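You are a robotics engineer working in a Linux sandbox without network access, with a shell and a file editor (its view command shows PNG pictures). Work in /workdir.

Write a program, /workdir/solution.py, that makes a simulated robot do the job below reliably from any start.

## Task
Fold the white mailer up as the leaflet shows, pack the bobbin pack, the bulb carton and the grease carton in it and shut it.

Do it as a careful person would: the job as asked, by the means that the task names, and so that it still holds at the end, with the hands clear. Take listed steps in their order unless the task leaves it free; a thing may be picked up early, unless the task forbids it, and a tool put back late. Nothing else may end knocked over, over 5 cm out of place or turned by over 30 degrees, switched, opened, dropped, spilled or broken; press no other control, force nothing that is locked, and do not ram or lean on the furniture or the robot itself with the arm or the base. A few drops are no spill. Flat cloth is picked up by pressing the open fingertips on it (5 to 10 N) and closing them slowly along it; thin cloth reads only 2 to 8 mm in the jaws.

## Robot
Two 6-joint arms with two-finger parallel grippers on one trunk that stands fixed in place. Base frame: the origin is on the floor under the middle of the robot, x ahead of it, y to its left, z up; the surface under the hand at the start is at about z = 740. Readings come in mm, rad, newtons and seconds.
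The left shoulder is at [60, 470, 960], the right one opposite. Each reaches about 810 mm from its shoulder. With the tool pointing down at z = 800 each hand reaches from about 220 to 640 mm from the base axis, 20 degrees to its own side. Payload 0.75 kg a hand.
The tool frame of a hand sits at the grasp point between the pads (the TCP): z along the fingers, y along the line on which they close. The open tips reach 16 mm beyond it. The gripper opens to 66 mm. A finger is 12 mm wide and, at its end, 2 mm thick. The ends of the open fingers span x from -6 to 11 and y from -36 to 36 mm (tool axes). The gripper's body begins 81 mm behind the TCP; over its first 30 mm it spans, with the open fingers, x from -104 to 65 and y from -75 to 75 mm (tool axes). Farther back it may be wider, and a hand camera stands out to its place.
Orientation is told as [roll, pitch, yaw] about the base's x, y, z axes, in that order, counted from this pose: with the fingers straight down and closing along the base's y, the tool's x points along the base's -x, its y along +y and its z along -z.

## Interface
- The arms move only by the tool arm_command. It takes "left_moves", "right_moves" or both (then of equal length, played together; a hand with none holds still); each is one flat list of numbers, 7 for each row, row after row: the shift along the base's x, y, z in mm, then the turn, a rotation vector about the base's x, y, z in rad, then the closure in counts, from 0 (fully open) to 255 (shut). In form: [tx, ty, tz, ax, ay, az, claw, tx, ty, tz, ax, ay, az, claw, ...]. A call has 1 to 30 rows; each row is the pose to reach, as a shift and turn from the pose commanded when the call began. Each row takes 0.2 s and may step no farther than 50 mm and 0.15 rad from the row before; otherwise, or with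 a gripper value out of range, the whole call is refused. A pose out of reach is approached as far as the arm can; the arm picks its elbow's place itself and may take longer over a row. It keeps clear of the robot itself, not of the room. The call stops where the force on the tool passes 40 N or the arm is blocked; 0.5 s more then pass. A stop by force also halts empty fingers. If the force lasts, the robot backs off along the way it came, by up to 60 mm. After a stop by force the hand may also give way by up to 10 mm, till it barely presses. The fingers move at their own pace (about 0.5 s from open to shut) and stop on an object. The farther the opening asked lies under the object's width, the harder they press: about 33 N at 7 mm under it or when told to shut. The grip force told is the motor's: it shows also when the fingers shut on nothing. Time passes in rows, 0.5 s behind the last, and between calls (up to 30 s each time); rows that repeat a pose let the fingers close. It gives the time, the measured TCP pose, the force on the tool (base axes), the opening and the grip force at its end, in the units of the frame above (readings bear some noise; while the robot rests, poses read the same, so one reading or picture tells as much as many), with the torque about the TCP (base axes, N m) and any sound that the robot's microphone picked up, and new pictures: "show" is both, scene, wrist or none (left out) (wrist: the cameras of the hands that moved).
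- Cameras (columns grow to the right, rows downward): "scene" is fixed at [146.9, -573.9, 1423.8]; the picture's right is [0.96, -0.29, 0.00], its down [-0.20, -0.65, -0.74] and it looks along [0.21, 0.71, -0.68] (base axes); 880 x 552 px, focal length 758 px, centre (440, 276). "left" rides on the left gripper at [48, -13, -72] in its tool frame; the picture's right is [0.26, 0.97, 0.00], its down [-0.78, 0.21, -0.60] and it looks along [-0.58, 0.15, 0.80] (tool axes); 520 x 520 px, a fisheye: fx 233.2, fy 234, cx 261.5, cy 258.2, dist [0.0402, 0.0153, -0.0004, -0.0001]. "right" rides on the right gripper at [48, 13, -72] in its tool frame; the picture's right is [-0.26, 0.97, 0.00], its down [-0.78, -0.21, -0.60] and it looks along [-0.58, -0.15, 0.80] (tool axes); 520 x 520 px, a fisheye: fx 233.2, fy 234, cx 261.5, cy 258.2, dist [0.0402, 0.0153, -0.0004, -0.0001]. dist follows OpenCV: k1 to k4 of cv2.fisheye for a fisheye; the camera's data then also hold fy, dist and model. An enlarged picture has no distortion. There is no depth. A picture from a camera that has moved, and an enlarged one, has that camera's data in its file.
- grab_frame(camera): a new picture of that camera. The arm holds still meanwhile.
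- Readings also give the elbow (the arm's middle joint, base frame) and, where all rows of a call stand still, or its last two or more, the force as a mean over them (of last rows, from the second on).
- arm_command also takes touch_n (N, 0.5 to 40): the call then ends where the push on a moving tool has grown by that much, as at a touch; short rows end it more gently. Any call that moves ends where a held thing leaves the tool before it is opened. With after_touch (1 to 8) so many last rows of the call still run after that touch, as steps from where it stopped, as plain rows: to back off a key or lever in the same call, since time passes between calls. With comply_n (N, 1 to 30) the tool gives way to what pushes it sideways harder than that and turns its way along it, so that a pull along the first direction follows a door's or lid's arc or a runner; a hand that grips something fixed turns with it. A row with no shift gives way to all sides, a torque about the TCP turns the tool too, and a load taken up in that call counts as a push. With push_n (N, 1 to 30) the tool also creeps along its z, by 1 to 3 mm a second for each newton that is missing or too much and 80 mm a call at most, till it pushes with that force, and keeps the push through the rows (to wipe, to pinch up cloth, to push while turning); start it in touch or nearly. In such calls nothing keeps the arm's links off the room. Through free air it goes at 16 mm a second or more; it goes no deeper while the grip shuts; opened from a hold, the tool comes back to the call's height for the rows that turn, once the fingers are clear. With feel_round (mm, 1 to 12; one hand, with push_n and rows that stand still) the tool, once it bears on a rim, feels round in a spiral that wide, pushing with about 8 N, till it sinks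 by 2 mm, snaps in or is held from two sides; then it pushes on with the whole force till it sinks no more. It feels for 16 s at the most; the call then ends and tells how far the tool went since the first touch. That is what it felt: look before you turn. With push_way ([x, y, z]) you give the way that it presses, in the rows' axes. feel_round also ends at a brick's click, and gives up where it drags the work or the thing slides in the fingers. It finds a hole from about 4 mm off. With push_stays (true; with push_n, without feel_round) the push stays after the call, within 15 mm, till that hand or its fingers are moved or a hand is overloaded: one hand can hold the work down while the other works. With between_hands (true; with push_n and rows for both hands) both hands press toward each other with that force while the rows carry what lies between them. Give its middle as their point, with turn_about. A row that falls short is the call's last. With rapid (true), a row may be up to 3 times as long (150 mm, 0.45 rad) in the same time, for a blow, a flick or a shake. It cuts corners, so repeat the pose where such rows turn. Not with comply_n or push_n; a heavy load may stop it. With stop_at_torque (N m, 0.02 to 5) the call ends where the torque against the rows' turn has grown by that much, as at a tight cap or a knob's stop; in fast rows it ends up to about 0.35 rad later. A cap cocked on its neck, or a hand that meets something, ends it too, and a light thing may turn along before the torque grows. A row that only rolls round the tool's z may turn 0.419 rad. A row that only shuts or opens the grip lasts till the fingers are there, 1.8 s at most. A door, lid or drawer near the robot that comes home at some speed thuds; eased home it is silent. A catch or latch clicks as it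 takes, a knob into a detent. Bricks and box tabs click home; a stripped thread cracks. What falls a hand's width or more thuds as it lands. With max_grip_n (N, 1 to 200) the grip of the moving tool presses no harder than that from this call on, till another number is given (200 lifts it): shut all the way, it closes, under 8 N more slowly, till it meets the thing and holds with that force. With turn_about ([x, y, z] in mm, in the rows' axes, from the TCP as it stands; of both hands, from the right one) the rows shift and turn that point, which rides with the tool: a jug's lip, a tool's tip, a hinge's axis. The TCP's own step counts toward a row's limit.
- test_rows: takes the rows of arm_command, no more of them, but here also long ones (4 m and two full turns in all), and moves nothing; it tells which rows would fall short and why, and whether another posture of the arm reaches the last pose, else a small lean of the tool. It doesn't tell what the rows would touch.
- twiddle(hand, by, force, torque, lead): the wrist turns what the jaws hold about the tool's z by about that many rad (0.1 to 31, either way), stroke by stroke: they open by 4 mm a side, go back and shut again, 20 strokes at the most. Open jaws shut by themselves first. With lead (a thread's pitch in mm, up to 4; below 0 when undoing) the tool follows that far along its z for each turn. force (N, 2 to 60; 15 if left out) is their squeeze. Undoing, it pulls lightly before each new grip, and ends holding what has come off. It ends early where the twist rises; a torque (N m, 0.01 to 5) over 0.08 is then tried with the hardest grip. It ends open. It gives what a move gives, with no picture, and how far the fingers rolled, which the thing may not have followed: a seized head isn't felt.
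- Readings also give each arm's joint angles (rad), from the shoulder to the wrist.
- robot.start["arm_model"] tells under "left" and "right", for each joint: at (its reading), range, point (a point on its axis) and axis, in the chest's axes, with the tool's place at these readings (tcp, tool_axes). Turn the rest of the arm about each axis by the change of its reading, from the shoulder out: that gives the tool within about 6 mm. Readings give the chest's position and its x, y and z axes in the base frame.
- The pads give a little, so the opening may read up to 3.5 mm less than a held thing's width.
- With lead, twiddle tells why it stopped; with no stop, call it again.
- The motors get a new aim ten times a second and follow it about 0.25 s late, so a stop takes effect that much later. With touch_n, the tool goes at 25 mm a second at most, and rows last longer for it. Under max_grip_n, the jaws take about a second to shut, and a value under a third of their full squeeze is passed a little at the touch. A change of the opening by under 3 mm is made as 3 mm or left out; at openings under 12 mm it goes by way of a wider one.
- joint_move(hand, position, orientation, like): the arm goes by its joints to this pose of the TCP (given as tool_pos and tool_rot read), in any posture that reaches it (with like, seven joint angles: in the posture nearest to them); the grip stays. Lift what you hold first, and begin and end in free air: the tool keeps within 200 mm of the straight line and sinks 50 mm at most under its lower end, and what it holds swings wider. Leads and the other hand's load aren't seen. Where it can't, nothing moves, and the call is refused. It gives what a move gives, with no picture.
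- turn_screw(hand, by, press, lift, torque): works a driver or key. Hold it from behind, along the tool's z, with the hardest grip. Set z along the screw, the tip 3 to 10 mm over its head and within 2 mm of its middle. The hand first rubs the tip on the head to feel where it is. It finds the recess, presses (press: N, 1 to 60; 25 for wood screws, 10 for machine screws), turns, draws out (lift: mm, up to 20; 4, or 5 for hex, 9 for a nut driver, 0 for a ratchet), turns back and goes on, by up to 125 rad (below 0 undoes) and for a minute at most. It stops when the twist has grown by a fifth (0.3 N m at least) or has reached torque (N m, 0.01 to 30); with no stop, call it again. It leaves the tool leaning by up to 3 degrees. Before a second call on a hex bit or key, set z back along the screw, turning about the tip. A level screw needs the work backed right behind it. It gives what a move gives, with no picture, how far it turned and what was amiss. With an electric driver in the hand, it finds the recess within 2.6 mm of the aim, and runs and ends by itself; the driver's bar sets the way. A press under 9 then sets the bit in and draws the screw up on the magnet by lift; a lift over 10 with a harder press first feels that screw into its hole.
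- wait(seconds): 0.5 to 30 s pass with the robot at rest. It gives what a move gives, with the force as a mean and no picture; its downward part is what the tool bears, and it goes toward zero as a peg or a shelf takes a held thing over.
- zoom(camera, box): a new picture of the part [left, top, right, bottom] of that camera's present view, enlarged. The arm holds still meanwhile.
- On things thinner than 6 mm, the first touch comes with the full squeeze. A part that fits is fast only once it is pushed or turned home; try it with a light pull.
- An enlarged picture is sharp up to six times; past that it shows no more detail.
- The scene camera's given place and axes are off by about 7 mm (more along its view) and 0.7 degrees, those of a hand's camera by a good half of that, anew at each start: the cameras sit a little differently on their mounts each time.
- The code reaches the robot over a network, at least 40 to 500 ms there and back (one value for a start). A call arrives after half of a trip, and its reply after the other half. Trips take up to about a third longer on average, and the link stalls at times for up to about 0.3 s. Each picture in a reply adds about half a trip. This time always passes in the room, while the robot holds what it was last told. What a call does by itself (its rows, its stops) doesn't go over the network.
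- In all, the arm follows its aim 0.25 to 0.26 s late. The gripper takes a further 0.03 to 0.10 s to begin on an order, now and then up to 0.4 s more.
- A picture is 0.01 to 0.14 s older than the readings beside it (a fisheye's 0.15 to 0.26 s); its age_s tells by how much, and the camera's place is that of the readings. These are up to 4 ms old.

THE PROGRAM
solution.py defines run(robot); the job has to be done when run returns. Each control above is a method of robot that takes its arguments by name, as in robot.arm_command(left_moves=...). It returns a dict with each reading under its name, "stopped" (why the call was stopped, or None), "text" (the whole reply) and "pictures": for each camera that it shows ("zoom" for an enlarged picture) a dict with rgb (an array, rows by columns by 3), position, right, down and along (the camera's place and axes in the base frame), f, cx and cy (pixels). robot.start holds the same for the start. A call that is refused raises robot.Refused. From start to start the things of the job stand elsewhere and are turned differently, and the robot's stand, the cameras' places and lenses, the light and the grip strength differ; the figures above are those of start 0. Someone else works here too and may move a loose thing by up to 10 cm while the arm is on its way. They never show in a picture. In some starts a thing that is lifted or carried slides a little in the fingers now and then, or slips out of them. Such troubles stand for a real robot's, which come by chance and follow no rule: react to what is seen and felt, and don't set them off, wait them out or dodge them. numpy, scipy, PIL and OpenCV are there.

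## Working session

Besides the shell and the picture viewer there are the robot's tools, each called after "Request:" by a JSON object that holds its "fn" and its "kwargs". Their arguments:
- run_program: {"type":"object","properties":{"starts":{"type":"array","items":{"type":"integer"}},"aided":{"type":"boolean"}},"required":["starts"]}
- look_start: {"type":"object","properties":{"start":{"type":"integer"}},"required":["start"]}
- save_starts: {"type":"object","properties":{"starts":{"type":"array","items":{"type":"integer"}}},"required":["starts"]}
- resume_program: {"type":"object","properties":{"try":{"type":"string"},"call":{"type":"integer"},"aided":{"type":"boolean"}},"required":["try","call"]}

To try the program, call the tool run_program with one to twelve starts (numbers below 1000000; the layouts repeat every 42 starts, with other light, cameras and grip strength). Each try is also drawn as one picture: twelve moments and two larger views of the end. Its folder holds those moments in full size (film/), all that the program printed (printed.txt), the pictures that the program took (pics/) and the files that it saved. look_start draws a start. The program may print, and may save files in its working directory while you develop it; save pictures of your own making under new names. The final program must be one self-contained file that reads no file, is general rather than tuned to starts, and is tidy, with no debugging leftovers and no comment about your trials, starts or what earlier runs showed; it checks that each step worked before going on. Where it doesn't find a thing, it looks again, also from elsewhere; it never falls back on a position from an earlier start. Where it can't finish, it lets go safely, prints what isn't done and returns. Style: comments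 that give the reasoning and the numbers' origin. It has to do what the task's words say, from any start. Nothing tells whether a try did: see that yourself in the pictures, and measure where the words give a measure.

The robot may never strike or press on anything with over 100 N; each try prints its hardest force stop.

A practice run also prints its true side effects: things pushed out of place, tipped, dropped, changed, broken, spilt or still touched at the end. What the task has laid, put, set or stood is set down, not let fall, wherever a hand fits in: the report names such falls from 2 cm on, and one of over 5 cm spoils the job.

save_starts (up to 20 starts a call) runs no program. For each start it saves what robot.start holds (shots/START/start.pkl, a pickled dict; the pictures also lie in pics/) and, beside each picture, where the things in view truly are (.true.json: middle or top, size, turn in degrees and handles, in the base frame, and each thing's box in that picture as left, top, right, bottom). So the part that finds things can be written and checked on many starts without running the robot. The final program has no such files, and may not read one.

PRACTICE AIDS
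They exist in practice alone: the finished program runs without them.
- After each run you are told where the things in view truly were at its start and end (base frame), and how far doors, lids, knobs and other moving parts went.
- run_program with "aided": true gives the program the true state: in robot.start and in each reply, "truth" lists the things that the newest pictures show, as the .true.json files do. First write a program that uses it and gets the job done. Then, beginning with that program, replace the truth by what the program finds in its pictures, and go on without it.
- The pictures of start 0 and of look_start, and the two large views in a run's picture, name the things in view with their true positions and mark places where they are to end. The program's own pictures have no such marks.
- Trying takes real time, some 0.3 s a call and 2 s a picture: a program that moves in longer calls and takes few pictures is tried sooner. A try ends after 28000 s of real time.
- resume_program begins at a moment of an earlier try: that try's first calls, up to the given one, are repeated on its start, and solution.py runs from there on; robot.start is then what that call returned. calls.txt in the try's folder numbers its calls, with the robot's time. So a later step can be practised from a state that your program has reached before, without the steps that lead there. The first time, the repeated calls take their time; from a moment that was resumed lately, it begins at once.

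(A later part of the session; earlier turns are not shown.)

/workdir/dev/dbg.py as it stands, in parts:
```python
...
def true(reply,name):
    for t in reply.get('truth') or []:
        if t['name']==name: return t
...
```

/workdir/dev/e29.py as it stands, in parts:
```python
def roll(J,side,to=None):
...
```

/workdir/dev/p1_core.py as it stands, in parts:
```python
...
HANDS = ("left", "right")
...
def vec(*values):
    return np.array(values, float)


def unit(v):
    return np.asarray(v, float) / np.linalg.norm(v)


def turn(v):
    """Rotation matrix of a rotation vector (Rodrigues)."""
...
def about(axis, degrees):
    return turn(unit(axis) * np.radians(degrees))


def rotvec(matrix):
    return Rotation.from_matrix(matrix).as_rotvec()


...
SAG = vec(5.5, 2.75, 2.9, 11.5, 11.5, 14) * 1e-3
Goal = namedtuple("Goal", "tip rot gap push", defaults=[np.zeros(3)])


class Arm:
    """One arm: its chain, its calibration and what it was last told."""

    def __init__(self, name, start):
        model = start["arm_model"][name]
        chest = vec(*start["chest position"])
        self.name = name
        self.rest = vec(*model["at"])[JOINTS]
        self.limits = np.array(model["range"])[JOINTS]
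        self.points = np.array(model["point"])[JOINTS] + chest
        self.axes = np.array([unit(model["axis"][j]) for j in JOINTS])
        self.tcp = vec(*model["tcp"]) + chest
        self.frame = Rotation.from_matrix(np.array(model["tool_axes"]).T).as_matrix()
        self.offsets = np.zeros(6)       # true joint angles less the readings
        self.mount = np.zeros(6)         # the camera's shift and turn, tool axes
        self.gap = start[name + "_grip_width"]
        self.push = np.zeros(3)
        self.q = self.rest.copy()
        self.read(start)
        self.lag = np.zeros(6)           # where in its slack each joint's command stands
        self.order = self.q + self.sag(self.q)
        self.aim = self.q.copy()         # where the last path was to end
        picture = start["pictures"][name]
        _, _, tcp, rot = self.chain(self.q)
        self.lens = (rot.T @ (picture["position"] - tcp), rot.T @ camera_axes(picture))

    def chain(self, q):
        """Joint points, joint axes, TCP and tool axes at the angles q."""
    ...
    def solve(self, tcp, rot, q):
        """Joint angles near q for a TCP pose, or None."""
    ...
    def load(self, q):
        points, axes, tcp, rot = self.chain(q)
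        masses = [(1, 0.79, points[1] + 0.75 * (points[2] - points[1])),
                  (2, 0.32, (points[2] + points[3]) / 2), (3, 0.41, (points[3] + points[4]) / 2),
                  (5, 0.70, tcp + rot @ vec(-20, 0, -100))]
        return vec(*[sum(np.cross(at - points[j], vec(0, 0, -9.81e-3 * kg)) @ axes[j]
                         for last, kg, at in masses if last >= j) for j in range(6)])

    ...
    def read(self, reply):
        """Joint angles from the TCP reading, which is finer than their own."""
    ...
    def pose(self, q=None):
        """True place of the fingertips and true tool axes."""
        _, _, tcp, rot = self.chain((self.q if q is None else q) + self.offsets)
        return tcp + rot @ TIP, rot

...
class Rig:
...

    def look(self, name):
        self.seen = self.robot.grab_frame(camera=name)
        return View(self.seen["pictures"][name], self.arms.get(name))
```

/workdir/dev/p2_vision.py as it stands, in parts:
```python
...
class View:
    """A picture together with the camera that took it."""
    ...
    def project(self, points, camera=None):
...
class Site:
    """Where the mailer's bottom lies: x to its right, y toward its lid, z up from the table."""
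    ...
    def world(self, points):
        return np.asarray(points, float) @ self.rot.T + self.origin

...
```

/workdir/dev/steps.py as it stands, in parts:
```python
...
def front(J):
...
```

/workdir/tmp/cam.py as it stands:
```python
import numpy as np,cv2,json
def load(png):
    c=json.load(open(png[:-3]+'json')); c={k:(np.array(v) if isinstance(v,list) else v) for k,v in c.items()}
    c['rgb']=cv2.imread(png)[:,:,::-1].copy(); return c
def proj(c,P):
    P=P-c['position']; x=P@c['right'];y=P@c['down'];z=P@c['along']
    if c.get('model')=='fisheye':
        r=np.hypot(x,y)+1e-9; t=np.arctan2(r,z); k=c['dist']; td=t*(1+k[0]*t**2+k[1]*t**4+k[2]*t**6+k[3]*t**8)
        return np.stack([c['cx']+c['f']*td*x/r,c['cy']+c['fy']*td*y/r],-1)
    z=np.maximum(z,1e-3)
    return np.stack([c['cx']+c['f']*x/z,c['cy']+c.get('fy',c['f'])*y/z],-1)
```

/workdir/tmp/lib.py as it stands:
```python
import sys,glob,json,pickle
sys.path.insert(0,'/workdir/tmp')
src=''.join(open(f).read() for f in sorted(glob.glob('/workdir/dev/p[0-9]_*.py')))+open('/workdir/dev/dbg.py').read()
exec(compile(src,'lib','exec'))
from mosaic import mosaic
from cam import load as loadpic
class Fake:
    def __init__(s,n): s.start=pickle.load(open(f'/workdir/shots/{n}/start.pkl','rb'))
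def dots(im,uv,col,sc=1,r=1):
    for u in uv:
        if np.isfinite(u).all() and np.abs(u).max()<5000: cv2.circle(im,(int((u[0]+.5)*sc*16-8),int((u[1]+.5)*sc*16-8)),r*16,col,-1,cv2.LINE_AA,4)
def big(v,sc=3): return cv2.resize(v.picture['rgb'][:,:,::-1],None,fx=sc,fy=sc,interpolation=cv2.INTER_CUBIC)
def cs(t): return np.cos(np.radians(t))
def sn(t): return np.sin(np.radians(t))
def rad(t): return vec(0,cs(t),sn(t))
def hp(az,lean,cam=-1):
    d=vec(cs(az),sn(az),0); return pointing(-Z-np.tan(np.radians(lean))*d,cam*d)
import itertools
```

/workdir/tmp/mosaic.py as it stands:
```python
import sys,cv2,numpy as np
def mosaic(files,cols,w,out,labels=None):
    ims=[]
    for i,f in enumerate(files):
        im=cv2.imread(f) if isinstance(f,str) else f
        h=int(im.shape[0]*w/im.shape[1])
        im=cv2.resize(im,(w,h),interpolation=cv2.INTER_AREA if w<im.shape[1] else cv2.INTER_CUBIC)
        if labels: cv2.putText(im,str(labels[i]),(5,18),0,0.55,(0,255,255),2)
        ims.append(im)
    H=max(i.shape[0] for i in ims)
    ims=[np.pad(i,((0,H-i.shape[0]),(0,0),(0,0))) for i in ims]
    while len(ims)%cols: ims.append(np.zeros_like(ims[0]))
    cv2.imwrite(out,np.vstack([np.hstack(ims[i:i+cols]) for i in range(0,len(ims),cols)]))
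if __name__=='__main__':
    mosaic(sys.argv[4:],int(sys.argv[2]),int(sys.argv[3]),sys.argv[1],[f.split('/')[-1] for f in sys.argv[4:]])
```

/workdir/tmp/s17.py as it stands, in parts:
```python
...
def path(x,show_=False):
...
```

View /workdir/tmp/m.png

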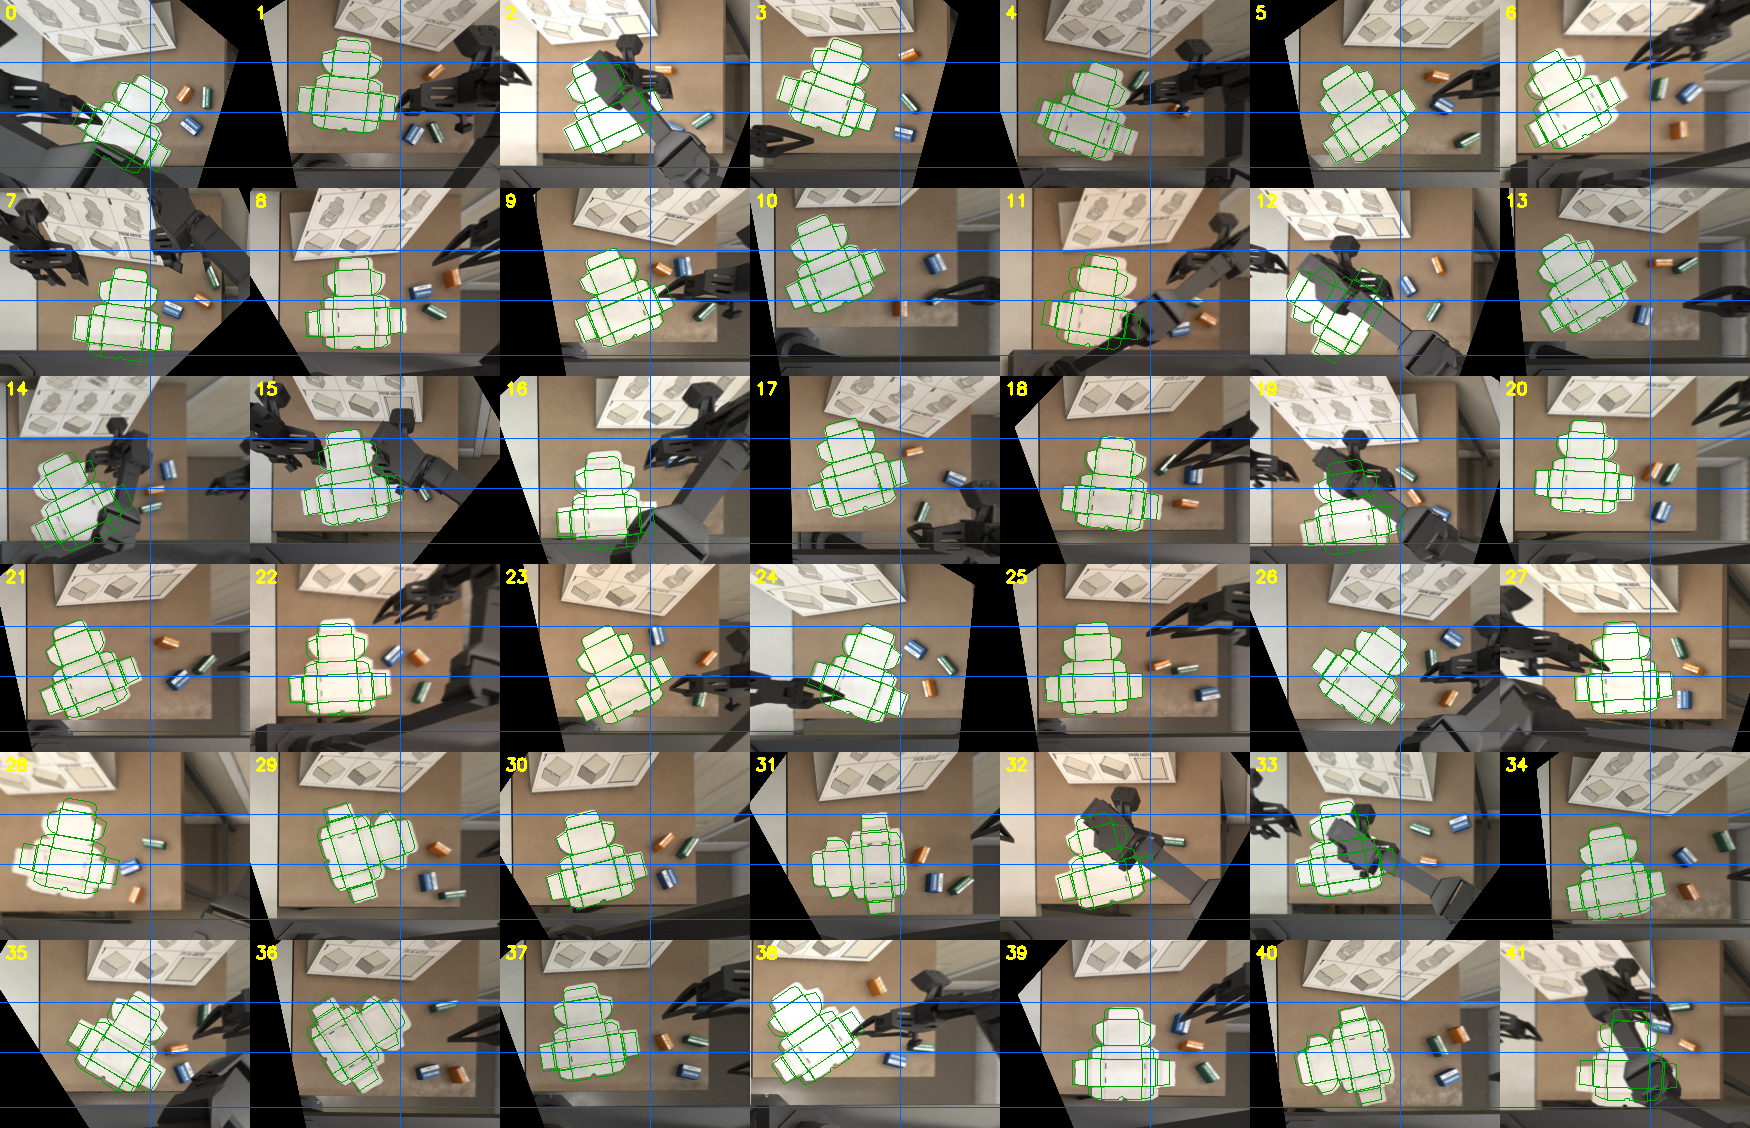

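```bash
cd /workdir && python3 tmp/mosaic.py tmp/m.png 6 280 $(for n in 7 10 12 19 28 38; do echo shots/$n/pics/000_left.png; done) $(for n in 7 10 12 19 28 38; do echo shots/$n/pics/000_right.png; done); cd tmp; python3 - <<'E'
from lib import *
S=set();H=[]
for n in range(46):
    st=Fake(n).start
    T={t['name']:t for k in('scene','left','right') for t in json.load(open(f'/workdir/shots/{n}/pics/000_{k}.true.json'))['things']}
    for k in('white mailer','bobbin pack','bulb carton','grease carton'): S.add((k,tuple(T[k]['size']),T[k]['centre'][2]))
    H.append(np.r_[st['left_tool_pos'],st['right_tool_pos'],st['pictures']['scene']['position'],st['chest position']])
print(S); H=np.array(H); print(H.min(0),H.max(0))
E
```

```text
{('bobbin pack', (48.0, 70.0, 17.0), 748.0), ('white mailer', (166.0, 108.0, 3.0), 741.0), ('grease carton', (28.0, 80.0, 20.0), 750.0), ('bulb carton', (26.0, 62.0, 26.0), 753.0)}
[  267.7    98.8   965.8   266.7  -592.8   932.4  -546.6 -1393.4  1315.8    -0.2    -0.2   959.7] [ 458.3  420.4 1070.8  447.9   -0.8 1071.8  416.1 1474.7 2188.5    0.3    0.2  960.2]
```

View /workdir/tmp/m.png

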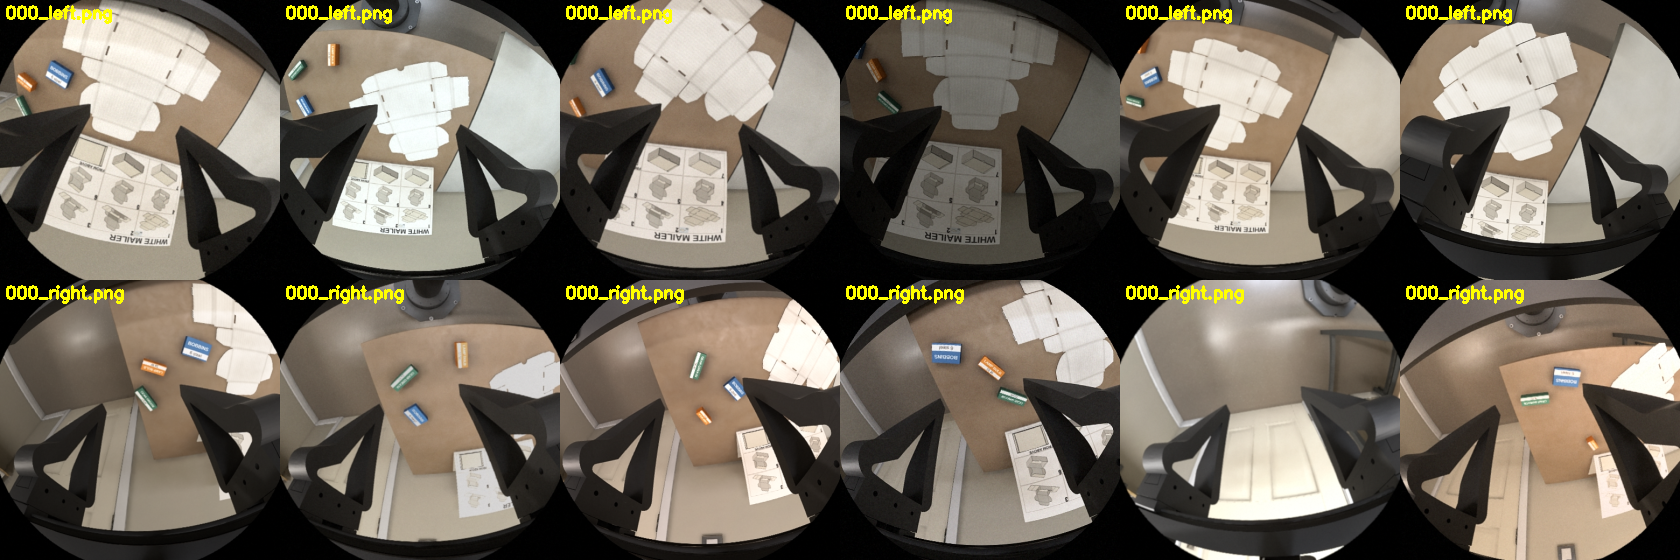

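```bash
cd /workdir/tmp && cat > s28.py <<'E'
from lib import *
R=[]
for n in range(46):
    st=Fake(n).start
    for h in HANDS:
        p=st['pictures'][h]; v=View(p); rgb=cv2.GaussianBlur(v.rgb,(0,0),1.5)
        T={t['name']:t for t in json.load(open(f'/workdir/shots/{n}/pics/000_{h}.true.json'))['things']}
        if 'white mailer' not in T: continue
        t=T['white mailer']; s=Site(*t['centre'][:2],np.radians(t['yaw']))
        def col(P):
            u=v.project(s.world(P)).round().astype(int); u=u[(np.hypot(*(u-260).T)<240)&(u[:,1]<230)]
            return np.median(rgb[u[:,1],u[:,0]],0) if len(u)>=3 else np.full(3,np.nan)
        card=col([(x,y,3) for x in(-50,0,50) for y in(-30,0,30,80,130)]); tab=col([(x,y,0) for x in(-175,-160,160,175) for y in(110,130,150)])
        b=rgb[...,2]; top=np.median(rgb[b>np.percentile(b,96)],0); fin=np.median(rgb[330:400,20:80].reshape(-1,3),0)
        noise=np.median(np.abs(np.diff(v.rgb[100:200,200:320,0]-v.rgb[100:200,200:320,2],axis=1)))
        L=lambda c:np.log(c[0]/c[2]); G=lambda c:np.log(c[1]/c[2])
        R.append([card[1],tab[1],fin[1],100*L(card),100*L(top),100*(L(tab)-L(top)),100*(G(tab)-G(top)),noise])
R=np.array(R); print('card tab fin | cast top | tabL tabG noise'); print(np.nanpercentile(R,[0,5,25,50,75,95,100],axis=0)); print(np.nanpercentile(R[:,3]-R[:,4],[0,5,50,95,100]),np.nanpercentile(R[:,2]/R[:,1]*100,[0,5,50,95,100]))
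E
python3 s28.py
```

```text
card tab fin | cast top | tabL tabG noise
[[ 57.8  40.8   7.5  -4.7  -5.3 -31.6 -28.9   0. ]
 [209.   44.7  24.6  -1.6  -1.3   8.5   3.4   1. ]
 [227.9 115.4  31.    0.1   0.   26.8  14.8   1. ]
 [241.  134.1  35.7   3.6   2.7  31.9  17.4   1. ]
 [253.5 150.1  44.6   6.9   5.7  34.9  19.1   1. ]
 [254.6 170.2  59.9  10.7   9.9  40.   22.5   1. ]
 [254.8 187.1  87.7  17.1  13.4  53.   31.5   2. ]]
[-3.3 -0.5  0.4  2.9 17.1] [ 11.8  17.2  24.5  90.8 196.4]
```

```bash
mkdir -p /workdir/src && cd /workdir/src && cp ../dev/p1_core.py p1_core.py && python3 - <<'E'
s=open('p1_core.py').read()
s=s.replace('''def rotvec(matrix):''','''def cos(degrees):
    return np.cos(np.radians(degrees))


def sin(degrees):
    return np.sin(np.radians(degrees))


def rotvec(matrix):''')
s=s.replace('''    def look(self, name):
        self.seen = self.robot.grab_frame(camera=name)
        return View(self.seen["pictures"][name], self.arms.get(name))''','''    def look(self, name):
        """A picture by one hand's camera, with both arms blanked out."""
        self.seen = self.robot.grab_frame(camera=name)
        return View(self.seen["pictures"][name], self.arms[name], self.arms.values())''')
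s=s.replace('''Goal = namedtuple("Goal", "tip rot gap push", defaults=[np.zeros(3)])
''','''Goal = namedtuple("Goal", "tip rot gap push", defaults=[np.zeros(3)])

# The hand's shape, measured in pictures of one hand taken by the other: cross sections
# (distance behind the fingertips, x from, x to, y from, y to) in tool axes.
FINGER = [(0, -5.2, 5.2, 0, 1.5), (54, -25, 14, 5, 25), (56, -26, 25, 5, 26), (76, -31, 25, 7, 26), (92, -21, 15, 7, 26)]
BLOCKS = [[(90, -40, 25, -78, 78), (120, -40, 25, -78, 78)],          # the fingers' rail
          [(110, -118, -30, -27, 27), (160, -118, -30, -27, 27)],     # the unused depth camera
          [(120, -32, 32, -34, 34), (240, -32, 32, -34, 34)],         # motors
          [(88, 25, 65, -25, 25), (112, 25, 65, -25, 25)]]            # the fisheye


def solid(front, back):
    """Points that fill the piece between two cross sections."""
    points = []
    for t in np.linspace(0, 1, 2 + int((back[0] - front[0]) / 12)):
        depth, x0, x1, y0, y1 = vec(*front) * (1 - t) + vec(*back) * t
        points += [(x, y, -depth) for x in np.linspace(x0, x1, 2 + int((x1 - x0) / 20))
                   for y in np.linspace(y0, y1, 2 + int((y1 - y0) / 20))]
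    return np.array(points)


FINGER_PIECES = [solid(*pair) for pair in zip(FINGER, FINGER[1:])]
BLOCK_PIECES = [solid(*pair) for pair in BLOCKS]


def hand_pieces(tip, rot, gap):
    """The hand as a list of convex clouds of points; the fisheye comes last."""
    fingers = [(piece + Y * gap / 2) * (1, side, 1) for side in (1, -1) for piece in FINGER_PIECES]
    return [piece @ rot.T + tip for piece in fingers + BLOCK_PIECES]
''')
open('p1_core.py','w').write(s)
E
cat > p2_mailer.py <<'E'


# ---------------------------------------------------------------- the mailer

TABLE = 740.0
CARD = 3.0
LEFT, RIGHT = -1, 1


def mirrored(half):
    return half + [(-x, y) for x, y in half[::-1]]


# The flat blank, traced from rectified pictures: x to its right, y toward its lid, from the middle of its bottom.
# name: (the panel it hangs on, a point of its crease, the way it points when flat, outline anticlockwise)
PANELS = {
    "base": (None, (0, 0), None, mirrored([(83.3, -54), (83.3, 54)])),
    "front": ("base", (0, -54), -Y, mirrored([(0, -95.5), (7.4, -98.6), (10.5, -106), (80, -106), (80, -54)])),
    "back": ("base", (0, 54), Y, mirrored([(80, 54), (80, 107)])),
    "lid": ("back", (0, 107), Y, mirrored([(72.3, 107), (72.3, 211.5)])),
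    "flap": ("lid", (0, 211.5), Y, mirrored([(67.3, 211.5), (67.3, 240), (65.9, 246.9), (62, 252.7), (56.2, 256.6),
                                             (49.3, 258)])),
}
EAR = [(80, 56.5), (126, 56.5), (129.3, 60), (129.3, 88), (104.5, 102.2), (80, 104.2)]
for _side in (LEFT, RIGHT):
    for _name, _parent, _x, _outline in [
            ("front ear", "front", 80, [(x, -y) for x, y in EAR[::-1]]),
            ("back ear", "back", 80, EAR),
            ("outer", "base", 83.3, [(83.3, -55), (136.4, -55), (136.4, 55), (83.3, 55)]),
            ("top", ("outer", _side), 136.4, [(136.4, -51.2), (143.1, -51.2), (143.1, 51.2), (136.4, 51.2)]),
            ("inner", ("top", _side), 143.1, [(143.1, -51), (193.4, -47.6), (193.4, -38), (197, -38), (197, -18),
                                              (193.4, -18), (193.4, 18), (197, 18), (197, 38), (193.4, 38),
                                              (193.4, 47.6), (143.1, 51)]),
            ("wing", "lid", 72.3, [(72.3, 110), (89, 113.5), (103, 123), (112.5, 137), (115.7, 154),
                                   (115.7, 189.4), (72.3, 204.2)])]:
        PANELS[_name, _side] = (_parent, (_side * _x, 0), _side * X, [(_side * x, y) for x, y in _outline[::_side]])
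NAMES = list(PANELS)
HINGES = NAMES[1:]


def lineage(name):
    return [] if name is None else [name] + lineage(PANELS[name][0])


CARRIES = np.array([[hinge in lineage(name) for hinge in HINGES] for name in NAMES])
GRID, CORNER = 0.5, vec(-200, -110)      # a chart of the blank that tells which panel a point is on
CHART = np.full((750, 800), -1, np.int32)
for _k, _panel in enumerate(PANELS.values()):
    cv2.fillPoly(CHART, [np.round((np.array(_panel[3]) - CORNER) / GRID).astype(np.int32)], _k)


def panel_at(points):
    cells = np.round((points - CORNER) / GRID).clip(0, (799, 749)).astype(int)
    return CHART[cells[..., 1], cells[..., 0]]


def trace_edges():
    """Points 4 mm apart on all outlines: place, outward normal, panel, and whether the card is cut there."""
    found = []
    for k, panel in enumerate(PANELS.values()):
        corners = np.array(panel[3], float)
        for a, b in zip(corners, np.roll(corners, -1, axis=0)):
            count = int(np.linalg.norm(b - a) / 4)
            for t in (np.arange(count) + 0.5) / count:
                point, out = a + t * (b - a), unit(b - a)[::-1] * (1, -1)
                found.append(((*point, CARD / 2), (*out, 0), k, panel_at(point + 0.9 * out) < 0))
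    return map(np.array, zip(*found))


EDGE_POINT, EDGE_OUT, EDGE_PANEL, EDGE_CUT = trace_edges()


class Mailer:
    """Where the mailer's bottom lies (x, y, yaw) and how far each crease is folded, in degrees."""

    def __init__(self, x, y, yaw, folds=()):
        self.site, self.origin, self.rot = vec(x, y, yaw), vec(x, y, TABLE), about(Z, yaw)
        self.folds = {**dict.fromkeys(HINGES, 0.0), **dict(folds)}

    def at(self, site):
        return Mailer(*site, self.folds)

    def bent(self, folds):
        return Mailer(*self.site, {**self.folds, **folds})

    def world(self, points):
        return np.asarray(points, float) @ self.rot.T + self.origin

    def local(self, points):
        return (points - self.origin) @ self.rot

    def goal(self, tip, rot, gap, push=(0, 0, 0)):
        return Goal(self.world(tip), self.rot @ rot, gap, self.rot @ push)

    def frames(self):
        """Rotations and shifts that take the panels from the flat blank to their places in the room."""
        frames = {"base": (self.rot, self.origin)}
        for name in HINGES:
            parent, crease, way, _ = PANELS[name]
            rot, shift = frames[parent]
            own, crease = turn(vec(way[1], -way[0], 0) * np.radians(self.folds[name])), vec(*crease, CARD / 2)
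            frames[name] = rot @ own, shift + rot @ (crease - own @ crease)
        return map(np.array, zip(*frames.values()))

    def edges(self):
        rots, shifts = self.frames()
        return np.einsum("nij,nj->ni", rots[EDGE_PANEL], EDGE_POINT) + shifts[EDGE_PANEL]
E
cat > p3_vision.py <<'E'


# ---------------------------------------------------------------- seeing

class View:
    """A fisheye picture, balanced so that white card reads 1, with the arms blanked out."""

    def __init__(self, picture, arm, arms):
        self.picture, self.arm, self.q = picture, arm, arm.q.copy()
        rgb = cv2.GaussianBlur(picture["rgb"].astype(np.float32), (0, 0), 0.7)
        self.rgb = rgb / np.median(rgb[rgb[..., 2] >= np.percentile(rgb[..., 2], 97)], axis=0)
        red, green, blue = np.moveaxis(self.rgb, 2, 0)
        # Shading hides the card's edges in brightness, but not in colour: table and cut edges are tan.
        self.tan = red - blue
        self.hue = self.tan / (red + blue + 0.02)      # card 0 to 0.05, table 0.13 to 0.2
        self.open = np.zeros(red.shape, np.uint8)
        cv2.circle(self.open, (260, 260), 258, 1, -1)
        place, axes = self.camera()
        for other in arms:
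            pieces = hand_pieces(*other.pose(), other.width)
            if other is arm:
                pieces = pieces[:-3]
            else:
                joints = other.chain(other.q + other.offsets)[0]
                ball = 40 * np.vstack([np.eye(3), -np.eye(3)])
                pieces += [ball + p for a, b in (joints[1:3], joints[2:5:2]) for p in np.linspace(a, b, 10)]
            for piece in pieces:
                piece = piece[(piece - place) @ axes[:, 2] > 5]
                if len(piece):
                    cv2.fillConvexPoly(self.open, cv2.convexHull(self.project(piece).astype(np.int32)), 0)
        self.open = cv2.erode(self.open, np.ones((7, 7), np.uint8), borderValue=0)
        white = (self.hue < 0.07) & (green > 0.35)
        self.kind = (white * 1.0 - (self.hue > 0.1)).astype(np.float32) * self.open    # card 1, table -1

    def camera(self):
        return self.arm.camera(self.q)

    def project(self, points, camera=None):
        place, axes = self.camera() if camera is None else camera
        p, local = self.picture, (points - place) @ axes
        radius = np.hypot(local[..., 0], local[..., 1]) + 1e-9
        angle = np.arctan2(radius, local[..., 2])
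        scale = angle * np.polyval([*p["dist"][::-1], 1], angle ** 2) / radius
        return np.stack([p["cx"] + p["f"] * scale * local[..., 0], p["cy"] + p["fy"] * scale * local[..., 1]], -1)


def sample(image, pixels):
    """Values at a 2-D array of pixel places; nothing beyond the border."""
    return cv2.remap(image, pixels.astype(np.float32), None, cv2.INTER_LINEAR)


def dot(a, b):
    return (a * b).sum(-1)


def seen_edges(view, camera, mailer):
    """The edges that should show as white against tan.

    Gives their numbers, their places, the way across them toward the tan side, and which of them are silhouettes.
    """
    rots, shifts = mailer.frames()
    own = rots[EDGE_PANEL]
    points = np.einsum("nij,nj->ni", own, EDGE_POINT) + shifts[EDGE_PANEL]
    out, face = np.einsum("nij,nj->ni", own, EDGE_OUT), own[:, :, 2]
    ray = camera[0] - points
    far = np.linalg.norm(ray, axis=1)
    ray /= far[:, None]
    face = face * np.sign(dot(face, ray))[:, None]
    facing = dot(out, ray)
    across = np.cross(ray, np.cross(face, out))
    across *= (np.sign(dot(across, out - face * (facing > 0)[:, None])) / np.linalg.norm(across, axis=1))[:, None]
    points = points + face * np.where(EDGE_CUT | (facing < 0), CARD / 2, -CARD / 2)[:, None]

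    def crossed(targets, until):
        eye = np.einsum("kj,kji->ki", camera[0] - shifts, rots)[:, None]
        rays = np.einsum("nj,kji->kni", targets - camera[0], rots)
        t = (CARD / 2 - eye[..., 2]) / (rays[..., 2] + 1e-9)
        number = np.arange(len(NAMES))[:, None]
        on = panel_at(eye[..., :2] + t[..., None] * rays[..., :2]) == number
        return (on & (t > 0) & (t < until) & (number != EDGE_PANEL)).any(0)

    alone = ~crossed(points + 3.5 * across, np.inf)
    flutes = EDGE_CUT & (CARD * facing * view.picture["f"] / far > 1.2) & ~crossed(points + 2 * across, 1)
    shown = (alone | flutes) & ~crossed(points - 2 * across, 1) & ((dot(face, ray) > 0.15) | (facing > 0))
    shown &= sample(view.open, view.project(points, camera)[None])[0] > 0
    return np.flatnonzero(shown), points[shown], across[shown], alone[shown]


def find_edges(view, camera, points, across, reach):
    """Seek the step from white to tan within `reach` pixels: where found, how far off in mm, and pixels per mm."""
    if not len(points):
        return np.zeros(0, bool), np.zeros(0), np.zeros(0)
    pixels = view.project(points, camera)
    way = view.project(points + across, camera) - pixels
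    scale = np.linalg.norm(way, axis=1)
    steps = np.arange(-reach - 3, reach + 3.01, 0.5)
    lines = pixels[:, None] + steps[None, :, None] * (way / scale[:, None])[:, None]
    tan, white = sample(view.tan, lines), sample(view.kind, lines) > 0.3
    rise = np.zeros_like(tan)
    rise[:, 2:-2] = tan[:, 4:] - tan[:, :-4]
    peak = np.zeros_like(white)
    peak[:, 6:-6] = white[:, 1:-11] & (rise[:, 6:-6] >= np.maximum(rise[:, 5:-7], rise[:, 7:-5]))
    peak &= rise > 0.025
    best = (np.minimum(rise, 0.06) * peak * np.exp(-(steps / reach) ** 2)).argmax(1).clip(1, len(steps) - 2)
    rows = np.arange(len(best))
    a, b, c = rise[rows, best - 1], rise[rows, best], rise[rows, best + 1]
    shift = steps[best] + 0.5 * np.clip(0.5 * (a - c) / np.minimum(a - 2 * b + c, -1e-6), -1, 1)
    return peak[rows, best], shift / scale, scale


Fit = namedtuple("Fit", "mailer hits tries doubt matches")


def fit_mailer(views, guess, loose=(), wobble=0.3, reaches=(14, 10, 7, 5, 3, 2, 2)):
    """Lay the model's edges on the pictures' by moving it, bending its creases and letting the cameras give a little.

    `loose` tells by how many degrees creases may be off (2 if unnamed), `wobble` the same of the cameras.
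    The result counts, by panel, the edge points found and sought; `doubt` is the spread left in each figure.
    """
    spread = np.r_[30, 30, 15, [dict(loose).get(name, 2) for name in HINGES],
                   np.tile([4 * wobble] * 3 + [wobble] * 3, len(views))]
    state, degree = np.zeros(len(spread)), np.radians(1)
    for reach in reaches:
        mailer = Mailer(*guess.site + state[:3], zip(HINGES, vec(*guess.folds.values()) + state[3:]))
        rots, shifts = mailer.frames()
        creases = np.array([rot @ (*PANELS[n][1], CARD / 2) + s for n, rot, s in zip(NAMES, rots, shifts)][1:])
        axes = np.array([rot @ np.cross(PANELS[n][2], Z) for n, rot in zip(HINGES, rots[1:])])
        rows, misses, matches, hits, tries = [], [], [], np.zeros(len(NAMES)), np.zeros(len(NAMES))
        for k, view in enumerate(views):
            first = 3 + len(HINGES) + 6 * k
            place, frame = view.camera()
            camera = place + state[first:first + 3], turn(state[first + 3:first + 6] * degree) @ frame
            numbers, points, across, _ = seen_edges(view, camera, mailer)
            found, shift, scale = find_edges(view, camera, points, across, reach)
            row = np.zeros((len(points), len(spread)))
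            row[:, :2], row[:, 2] = across[:, :2], np.cross(points - mailer.origin, across)[:, 2] * degree
            row[:, 3:3 + len(HINGES)] = (dot(np.cross(points[:, None] - creases, across[:, None]), axes)
                                         * degree * CARRIES[EDGE_PANEL[numbers]])
            row[:, first:first + 6] = -np.c_[across, np.cross(points - camera[0], across) * degree]
            rows.append((row * scale[:, None])[found])
            misses.append((shift * scale)[found])
            good = found & (np.abs(shift * scale) < 1.2)
            np.add.at(tries, EDGE_PANEL[numbers], 1)
            np.add.at(hits, EDGE_PANEL[numbers[good]], 1)
            matches.append((mailer.local(points[good]), across[good] @ mailer.rot,
                            view.project((points + across * shift[:, None])[good], camera)))
        rows, misses, step = np.vstack(rows), np.concatenate(misses), np.zeros(len(spread))
        for _ in range(5):
            # Neighbouring points err together, so a point counts as good to 1.5 pixels at best.
            weights = 1 / (1 + ((misses - rows @ step) / (reach / 3)) ** 2) ** 2 / max(1.5, reach / 2) ** 2
            normal = rows.T @ (rows * weights[:, None]) + np.diag(spread ** -2.0)
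            step = np.linalg.solve(normal, rows.T @ (weights * misses) - state / spread ** 2)
        state += step
    mailer = Mailer(*guess.site + state[:3], zip(HINGES, vec(*guess.folds.values()) + state[3:]))
    doubt = np.sqrt(np.diag(np.linalg.inv(normal)))
    return Fit(mailer, hits, tries, dict(zip(["x", "y", "yaw"] + HINGES, doubt)), matches)


def merit(fit):
    return fit.hits.sum() - 0.4 * fit.tries.sum()


def likely_sites(views, guess, shift, twist, count=4):
    """The sites, within `shift` mm and `twist` degrees of the guess, where the mailer's silhouette fits best."""
    steps = np.arange(-shift, shift + 1, 12)
    grid = np.stack(np.meshgrid(steps, steps, 0), -1).reshape(-1, 1, 3)
    yaws = np.arange(-twist, twist + 1, 6)
    scores = np.zeros((len(yaws), len(grid)))
    for view in views:
        camera, kind = view.camera(), cv2.GaussianBlur(view.kind, (0, 0), 2.5)
        for k, yaw in enumerate(yaws):
            _, points, across, alone = seen_edges(view, camera, guess.at(guess.site + (0, 0, yaw)), everywhere=True)
            points, across = points[alone][::4], 9 * across[alone][::4]
            inner, outer = (sample(kind, view.project(grid + points + way, camera)) for way in (-across, across))
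            scores[k] += np.minimum(inner, -outer).clip(-0.3, 1).sum(1)
    sites = []
    for k in np.argsort(-scores.ravel())[:300]:
        site = guess.site + (*grid[k % len(grid), 0, :2], yaws[k // len(grid)])
        if all(np.abs(site - other).max() > 13 for other in sites):
            sites.append(site)
    return sites[:count]
E
python3 - <<'E'
s=open('/workdir/src/p3_vision.py').read()
s=s.replace("def seen_edges(view, camera, mailer):","def seen_edges(view, camera, mailer, everywhere=False):")
s=s.replace("    shown &= sample(view.open, view.project(points, camera)[None])[0] > 0\n","    shown &= everywhere or sample(view.open, view.project(points, camera)[None])[0] > 0\n")
open('/workdir/src/p3_vision.py','w').write(s)
E
cd ../tmp; cat > lib2.py <<'E'
import sys,glob,json,pickle,time
sys.path.insert(0,'/workdir/tmp')
for _f in sorted(glob.glob('/workdir/src/p[0-9]_*.py')): exec(compile(open(_f).read(),_f,'exec'))
from mosaic import mosaic
np.set_printoptions(precision=1, suppress=True, linewidth=170)
def start(n): return pickle.load(open(f'/workdir/shots/{n}/start.pkl','rb'))
def things(n): return {t['name']:t for k in('scene','left','right') for t in json.load(open(f'/workdir/shots/{n}/pics/000_{k}.true.json'))['things']}
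def dots(im,uv,col,sc=1,r=1):
    for u in uv:
        if np.isfinite(u).all() and np.abs(u).max()<5000: cv2.circle(im,(int((u[0]+.5)*sc*16-8),int((u[1]+.5)*sc*16-8)),r*16,col,-1,cv2.LINE_AA,4)
def overlay(v,m,sc=1,cam=None):
    im=(v.rgb[:,:,::-1]*230).clip(0,255).astype('u1'); im[v.open==0,0]|=96; im=cv2.resize(im,None,fx=sc,fy=sc)
    cam=cam or v.camera(); n,p,a,_=seen_edges(v,cam,m); f,s,k=find_edges(v,cam,p,a,3); u=v.project(p,cam); dots(im,u[f],(0,200,0),sc); dots(im,u[~f],(0,0,255),sc); return im
E
cat > t1.py <<'E'
from lib2 import *
ims=[]
for n in range(0,46):
    st=start(n); arms={h:Arm(h,st) for h in HANDS}; v=View(st['pictures']['left'],arms['left'],arms.values()); t=things(n)['white mailer']; t0=time.time()
    g=Mailer(370,200,-90); S=likely_sites([v],g,168,180); t1=time.time()
    F=[fit_mailer([v],g.at(s),dict.fromkeys(HINGES,.1),wobble=3) for s in S]; f=max(F,key=merit)
    e=f.mailer.site-(*t['centre'][:2],t['yaw']); e[2]=(e[2]+180)%360-180
    print(n,e,int(f.hits.sum()),int(f.tries.sum()),[round(merit(f)) for f in F],round(t1-t0,1),round(time.time()-t1,1))
    if n in(7,19,28,33): ims.append(overlay(v,f.mailer))
mosaic(ims,4,420,'m.png',[7,19,28,33])
E
python3 t1.py
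```

```text
Traceback (most recent call last):
  File "/workdir/tmp/t1.py", line 6, in <module>
    F=[fit_mailer([v],g.at(s),dict.fromkeys(HINGES,.1),wobble=3) for s in S]; f=max(F,key=merit)
       ~~~~~~~~~~^^^^^^^^^^^^^^^^^^^^^^^^^^^^^^^^^^^^^^^^^^^^^^^
  File "/workdir/src/p3_vision.py", line 124, in fit_mailer
    mailer = Mailer(*guess.site + state[:3], zip(HINGES, vec(*guess.folds.values()) + state[3:]))
                                                         ~~~~~~~~~~~~~~~~~~~~~~~~~~~^~~~~~~~~~~
ValueError: operands could not be broadcast together with shapes (16,) (22,) 
```

View /workdir/tmp/m.png

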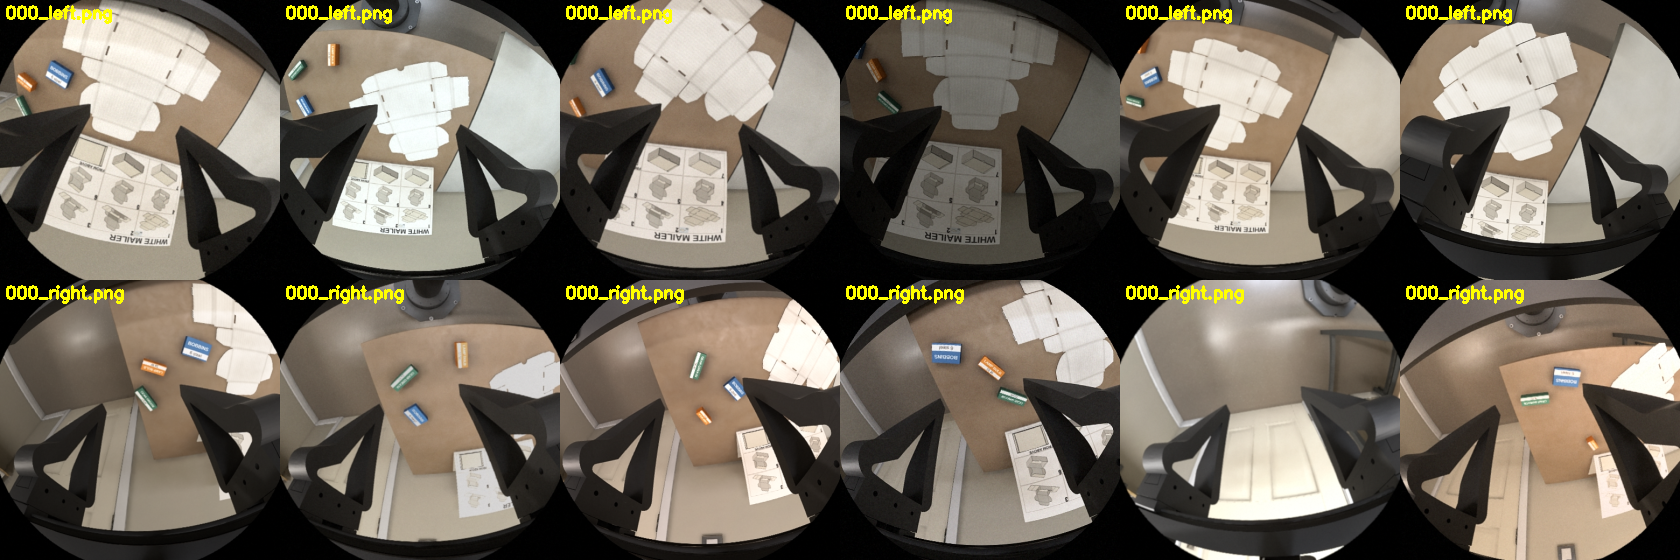

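```bash
cd /workdir/src && python3 - <<'E'
s=open('p3_vision.py').read()
s=s.replace("Mailer(*guess.site + state[:3], zip(HINGES, vec(*guess.folds.values()) + state[3:]))","guess.nudged(state)")
open('p3_vision.py','w').write(s)
s=open('p2_mailer.py').read()
s=s.replace('''    def world(self''','''    def nudged(self, change):
        return Mailer(*self.site + change[:3], {n: self.folds[n] + c for n, c in zip(HINGES, change[3:])})

    def world(self''')
open('p2_mailer.py','w').write(s)
E
cd ../tmp; python3 t1.py
```

```text
0 [  1.3 -10.8  -5.8] 233 328 [102, 1, 101, 99] 2.2 0.5
1 [0.4 9.3 1.5] 301 320 [173, 42, 172, 40] 1.9 0.5
2 [ 8.6  4.8 -0.9] 304 340 [168, 75, 168, -77] 1.9 0.5
3 [ 0.5  1.  -0.9] 253 275 [141, 35, 141, 143] 2.0 0.4
4 [ 4.   2.  -1.1] 231 272 [122, 57, 122, -47] 1.8 0.4
5 [2.2 0.4 0.3] 265 339 [129, 47, 129, -65] 2.0 0.5
6 [-1.1  8.5 -2.5] 307 325 [177, 84, 175, -82] 1.9 0.4
7 [ 1.7 -0.5 -0.4] 222 282 [109, 65, 109, -57] 2.1 0.5
8 [ 1.3 -2.8  2.7] 301 345 [163, 92, 92, -66] 2.0 0.4
9 [8.6 2.8 5.6] 281 327 [150, 71, 150, 149] 1.8 0.4
10 [-4.2 -2.4  2.9] 302 330 [170, 169, 30, -77] 1.7 0.4
11 [-5.2 -0.3  3.2] 331 357 [187, 71, 188, -56] 1.9 0.5
12 [ 1.1 -3.9  2.9] 238 275 [128, 45, 127, 45] 2.0 0.5
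13 [2.9 3.  0.3] 310 331 [178, 50, 176, 176] 1.7 0.5
14 [ 8.3  1.6 -1. ] 224 249 [124, 62, 123, -55] 1.7 0.4
15 [5.  1.3 1. ] 328 361 [183, 87, 184, 183] 1.8 0.4
16 [ 1.1  2.6 -4.4] 233 311 [109, 60, 60, 109] 1.9 0.5
17 [ 5.7 -7.8 -0.8] 300 327 [168, 168, 38, 169] 2.1 0.5
18 [ 4.3 -7.4 -0.1] 227 277 [116, 66, 115, 66] 2.0 0.5
19 [  3.7 -11.5   2.4] 218 254 [113, 53, 116, -46] 1.9 0.4
20 [ 0.7 -1.2  1.8] 303 334 [169, 73, 73, 169] 2.0 0.4
21 [3.3 4.4 1. ] 335 367 [188, 68, 188, -95] 1.8 0.3
22 [-1.2  3.3 -1.5] 200 230 [108, 107, 61, 61] 2.0 0.4
23 [-5.8  2.8 -1.1] 258 328 [126, 33, 127, 127] 1.9 0.5
24 [ 0.3 -3.7  0.6] 262 314 [136, 63, -73, -64] 1.8 0.4
25 [ 5.2 -1.2  1.5] 195 220 [107, 53, 55, 107] 2.0 0.4
26 [6.3 8.5 0.6] 245 315 [117, 5, -89, 119] 2.4 0.5
27 [-4.9  2.8 -0.6] 221 255 [119, 65, 65, 117] 2.2 0.5
28 [-2.3 -9.8  0.3] 291 315 [164, 86, 165, 163] 2.4 0.5
29 [ 0.5 -3.2  1.1] 278 307 [155, 64, -59, 155] 2.1 0.4
30 [-7.4 -5.5 -0.4] 307 340 [171, 39, 171, 170] 2.0 0.5
31 [0.5 5.3 3.2] 268 322 [139, 55, 139, -70] 2.0 0.5
32 [-3.7  6.8 -3.1] 294 346 [156, 78, 156, -60] 2.0 0.5
33 [ 1.5 -1.4 -3.7] 319 336 [183, 78, 185, 77] 2.1 0.5
34 [-1.9  7.7  0.1] 312 366 [166, 80, 166, -66] 2.1 0.5
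35 [ 5.2 -4.9 -1. ] 254 292 [136, 137, 33, 136] 2.0 0.5
36 [-8.4 -6.8 -3. ] 286 301 [165, 166, 51, 165] 1.9 0.5
37 [ 0.7 -6.1  1.2] 311 329 [179, 69, 179, 179] 1.9 0.5
38 [2.6 4.  1. ] 273 296 [155, 155, 56, -78] 1.9 0.4
39 [-0.3  0.1  0.4] 207 272 [98, 57, 57, -56] 2.0 0.5
40 [-0.4  3.3 -1.4] 287 336 [150, 62, 153, 152] 1.9 0.5
41 [11.8 -5.7  4.8] 186 256 [84, 47, 47, -62] 2.0 0.5
42 [ 4.7 -2.5 -5.8] 242 320 [114, 3, 113, -94] 2.1 0.5
43 [1.6 6.4 1.6] 287 311 [162, 61, 163, 60] 2.0 0.5
44 [-4.3 -1.7 -1.2] 282 337 [147, 56, 146, -64] 2.0 0.5
45 [ 7.1  1.5 -0.7] 296 329 [164, 76, 164, -47] 1.8 0.4
```

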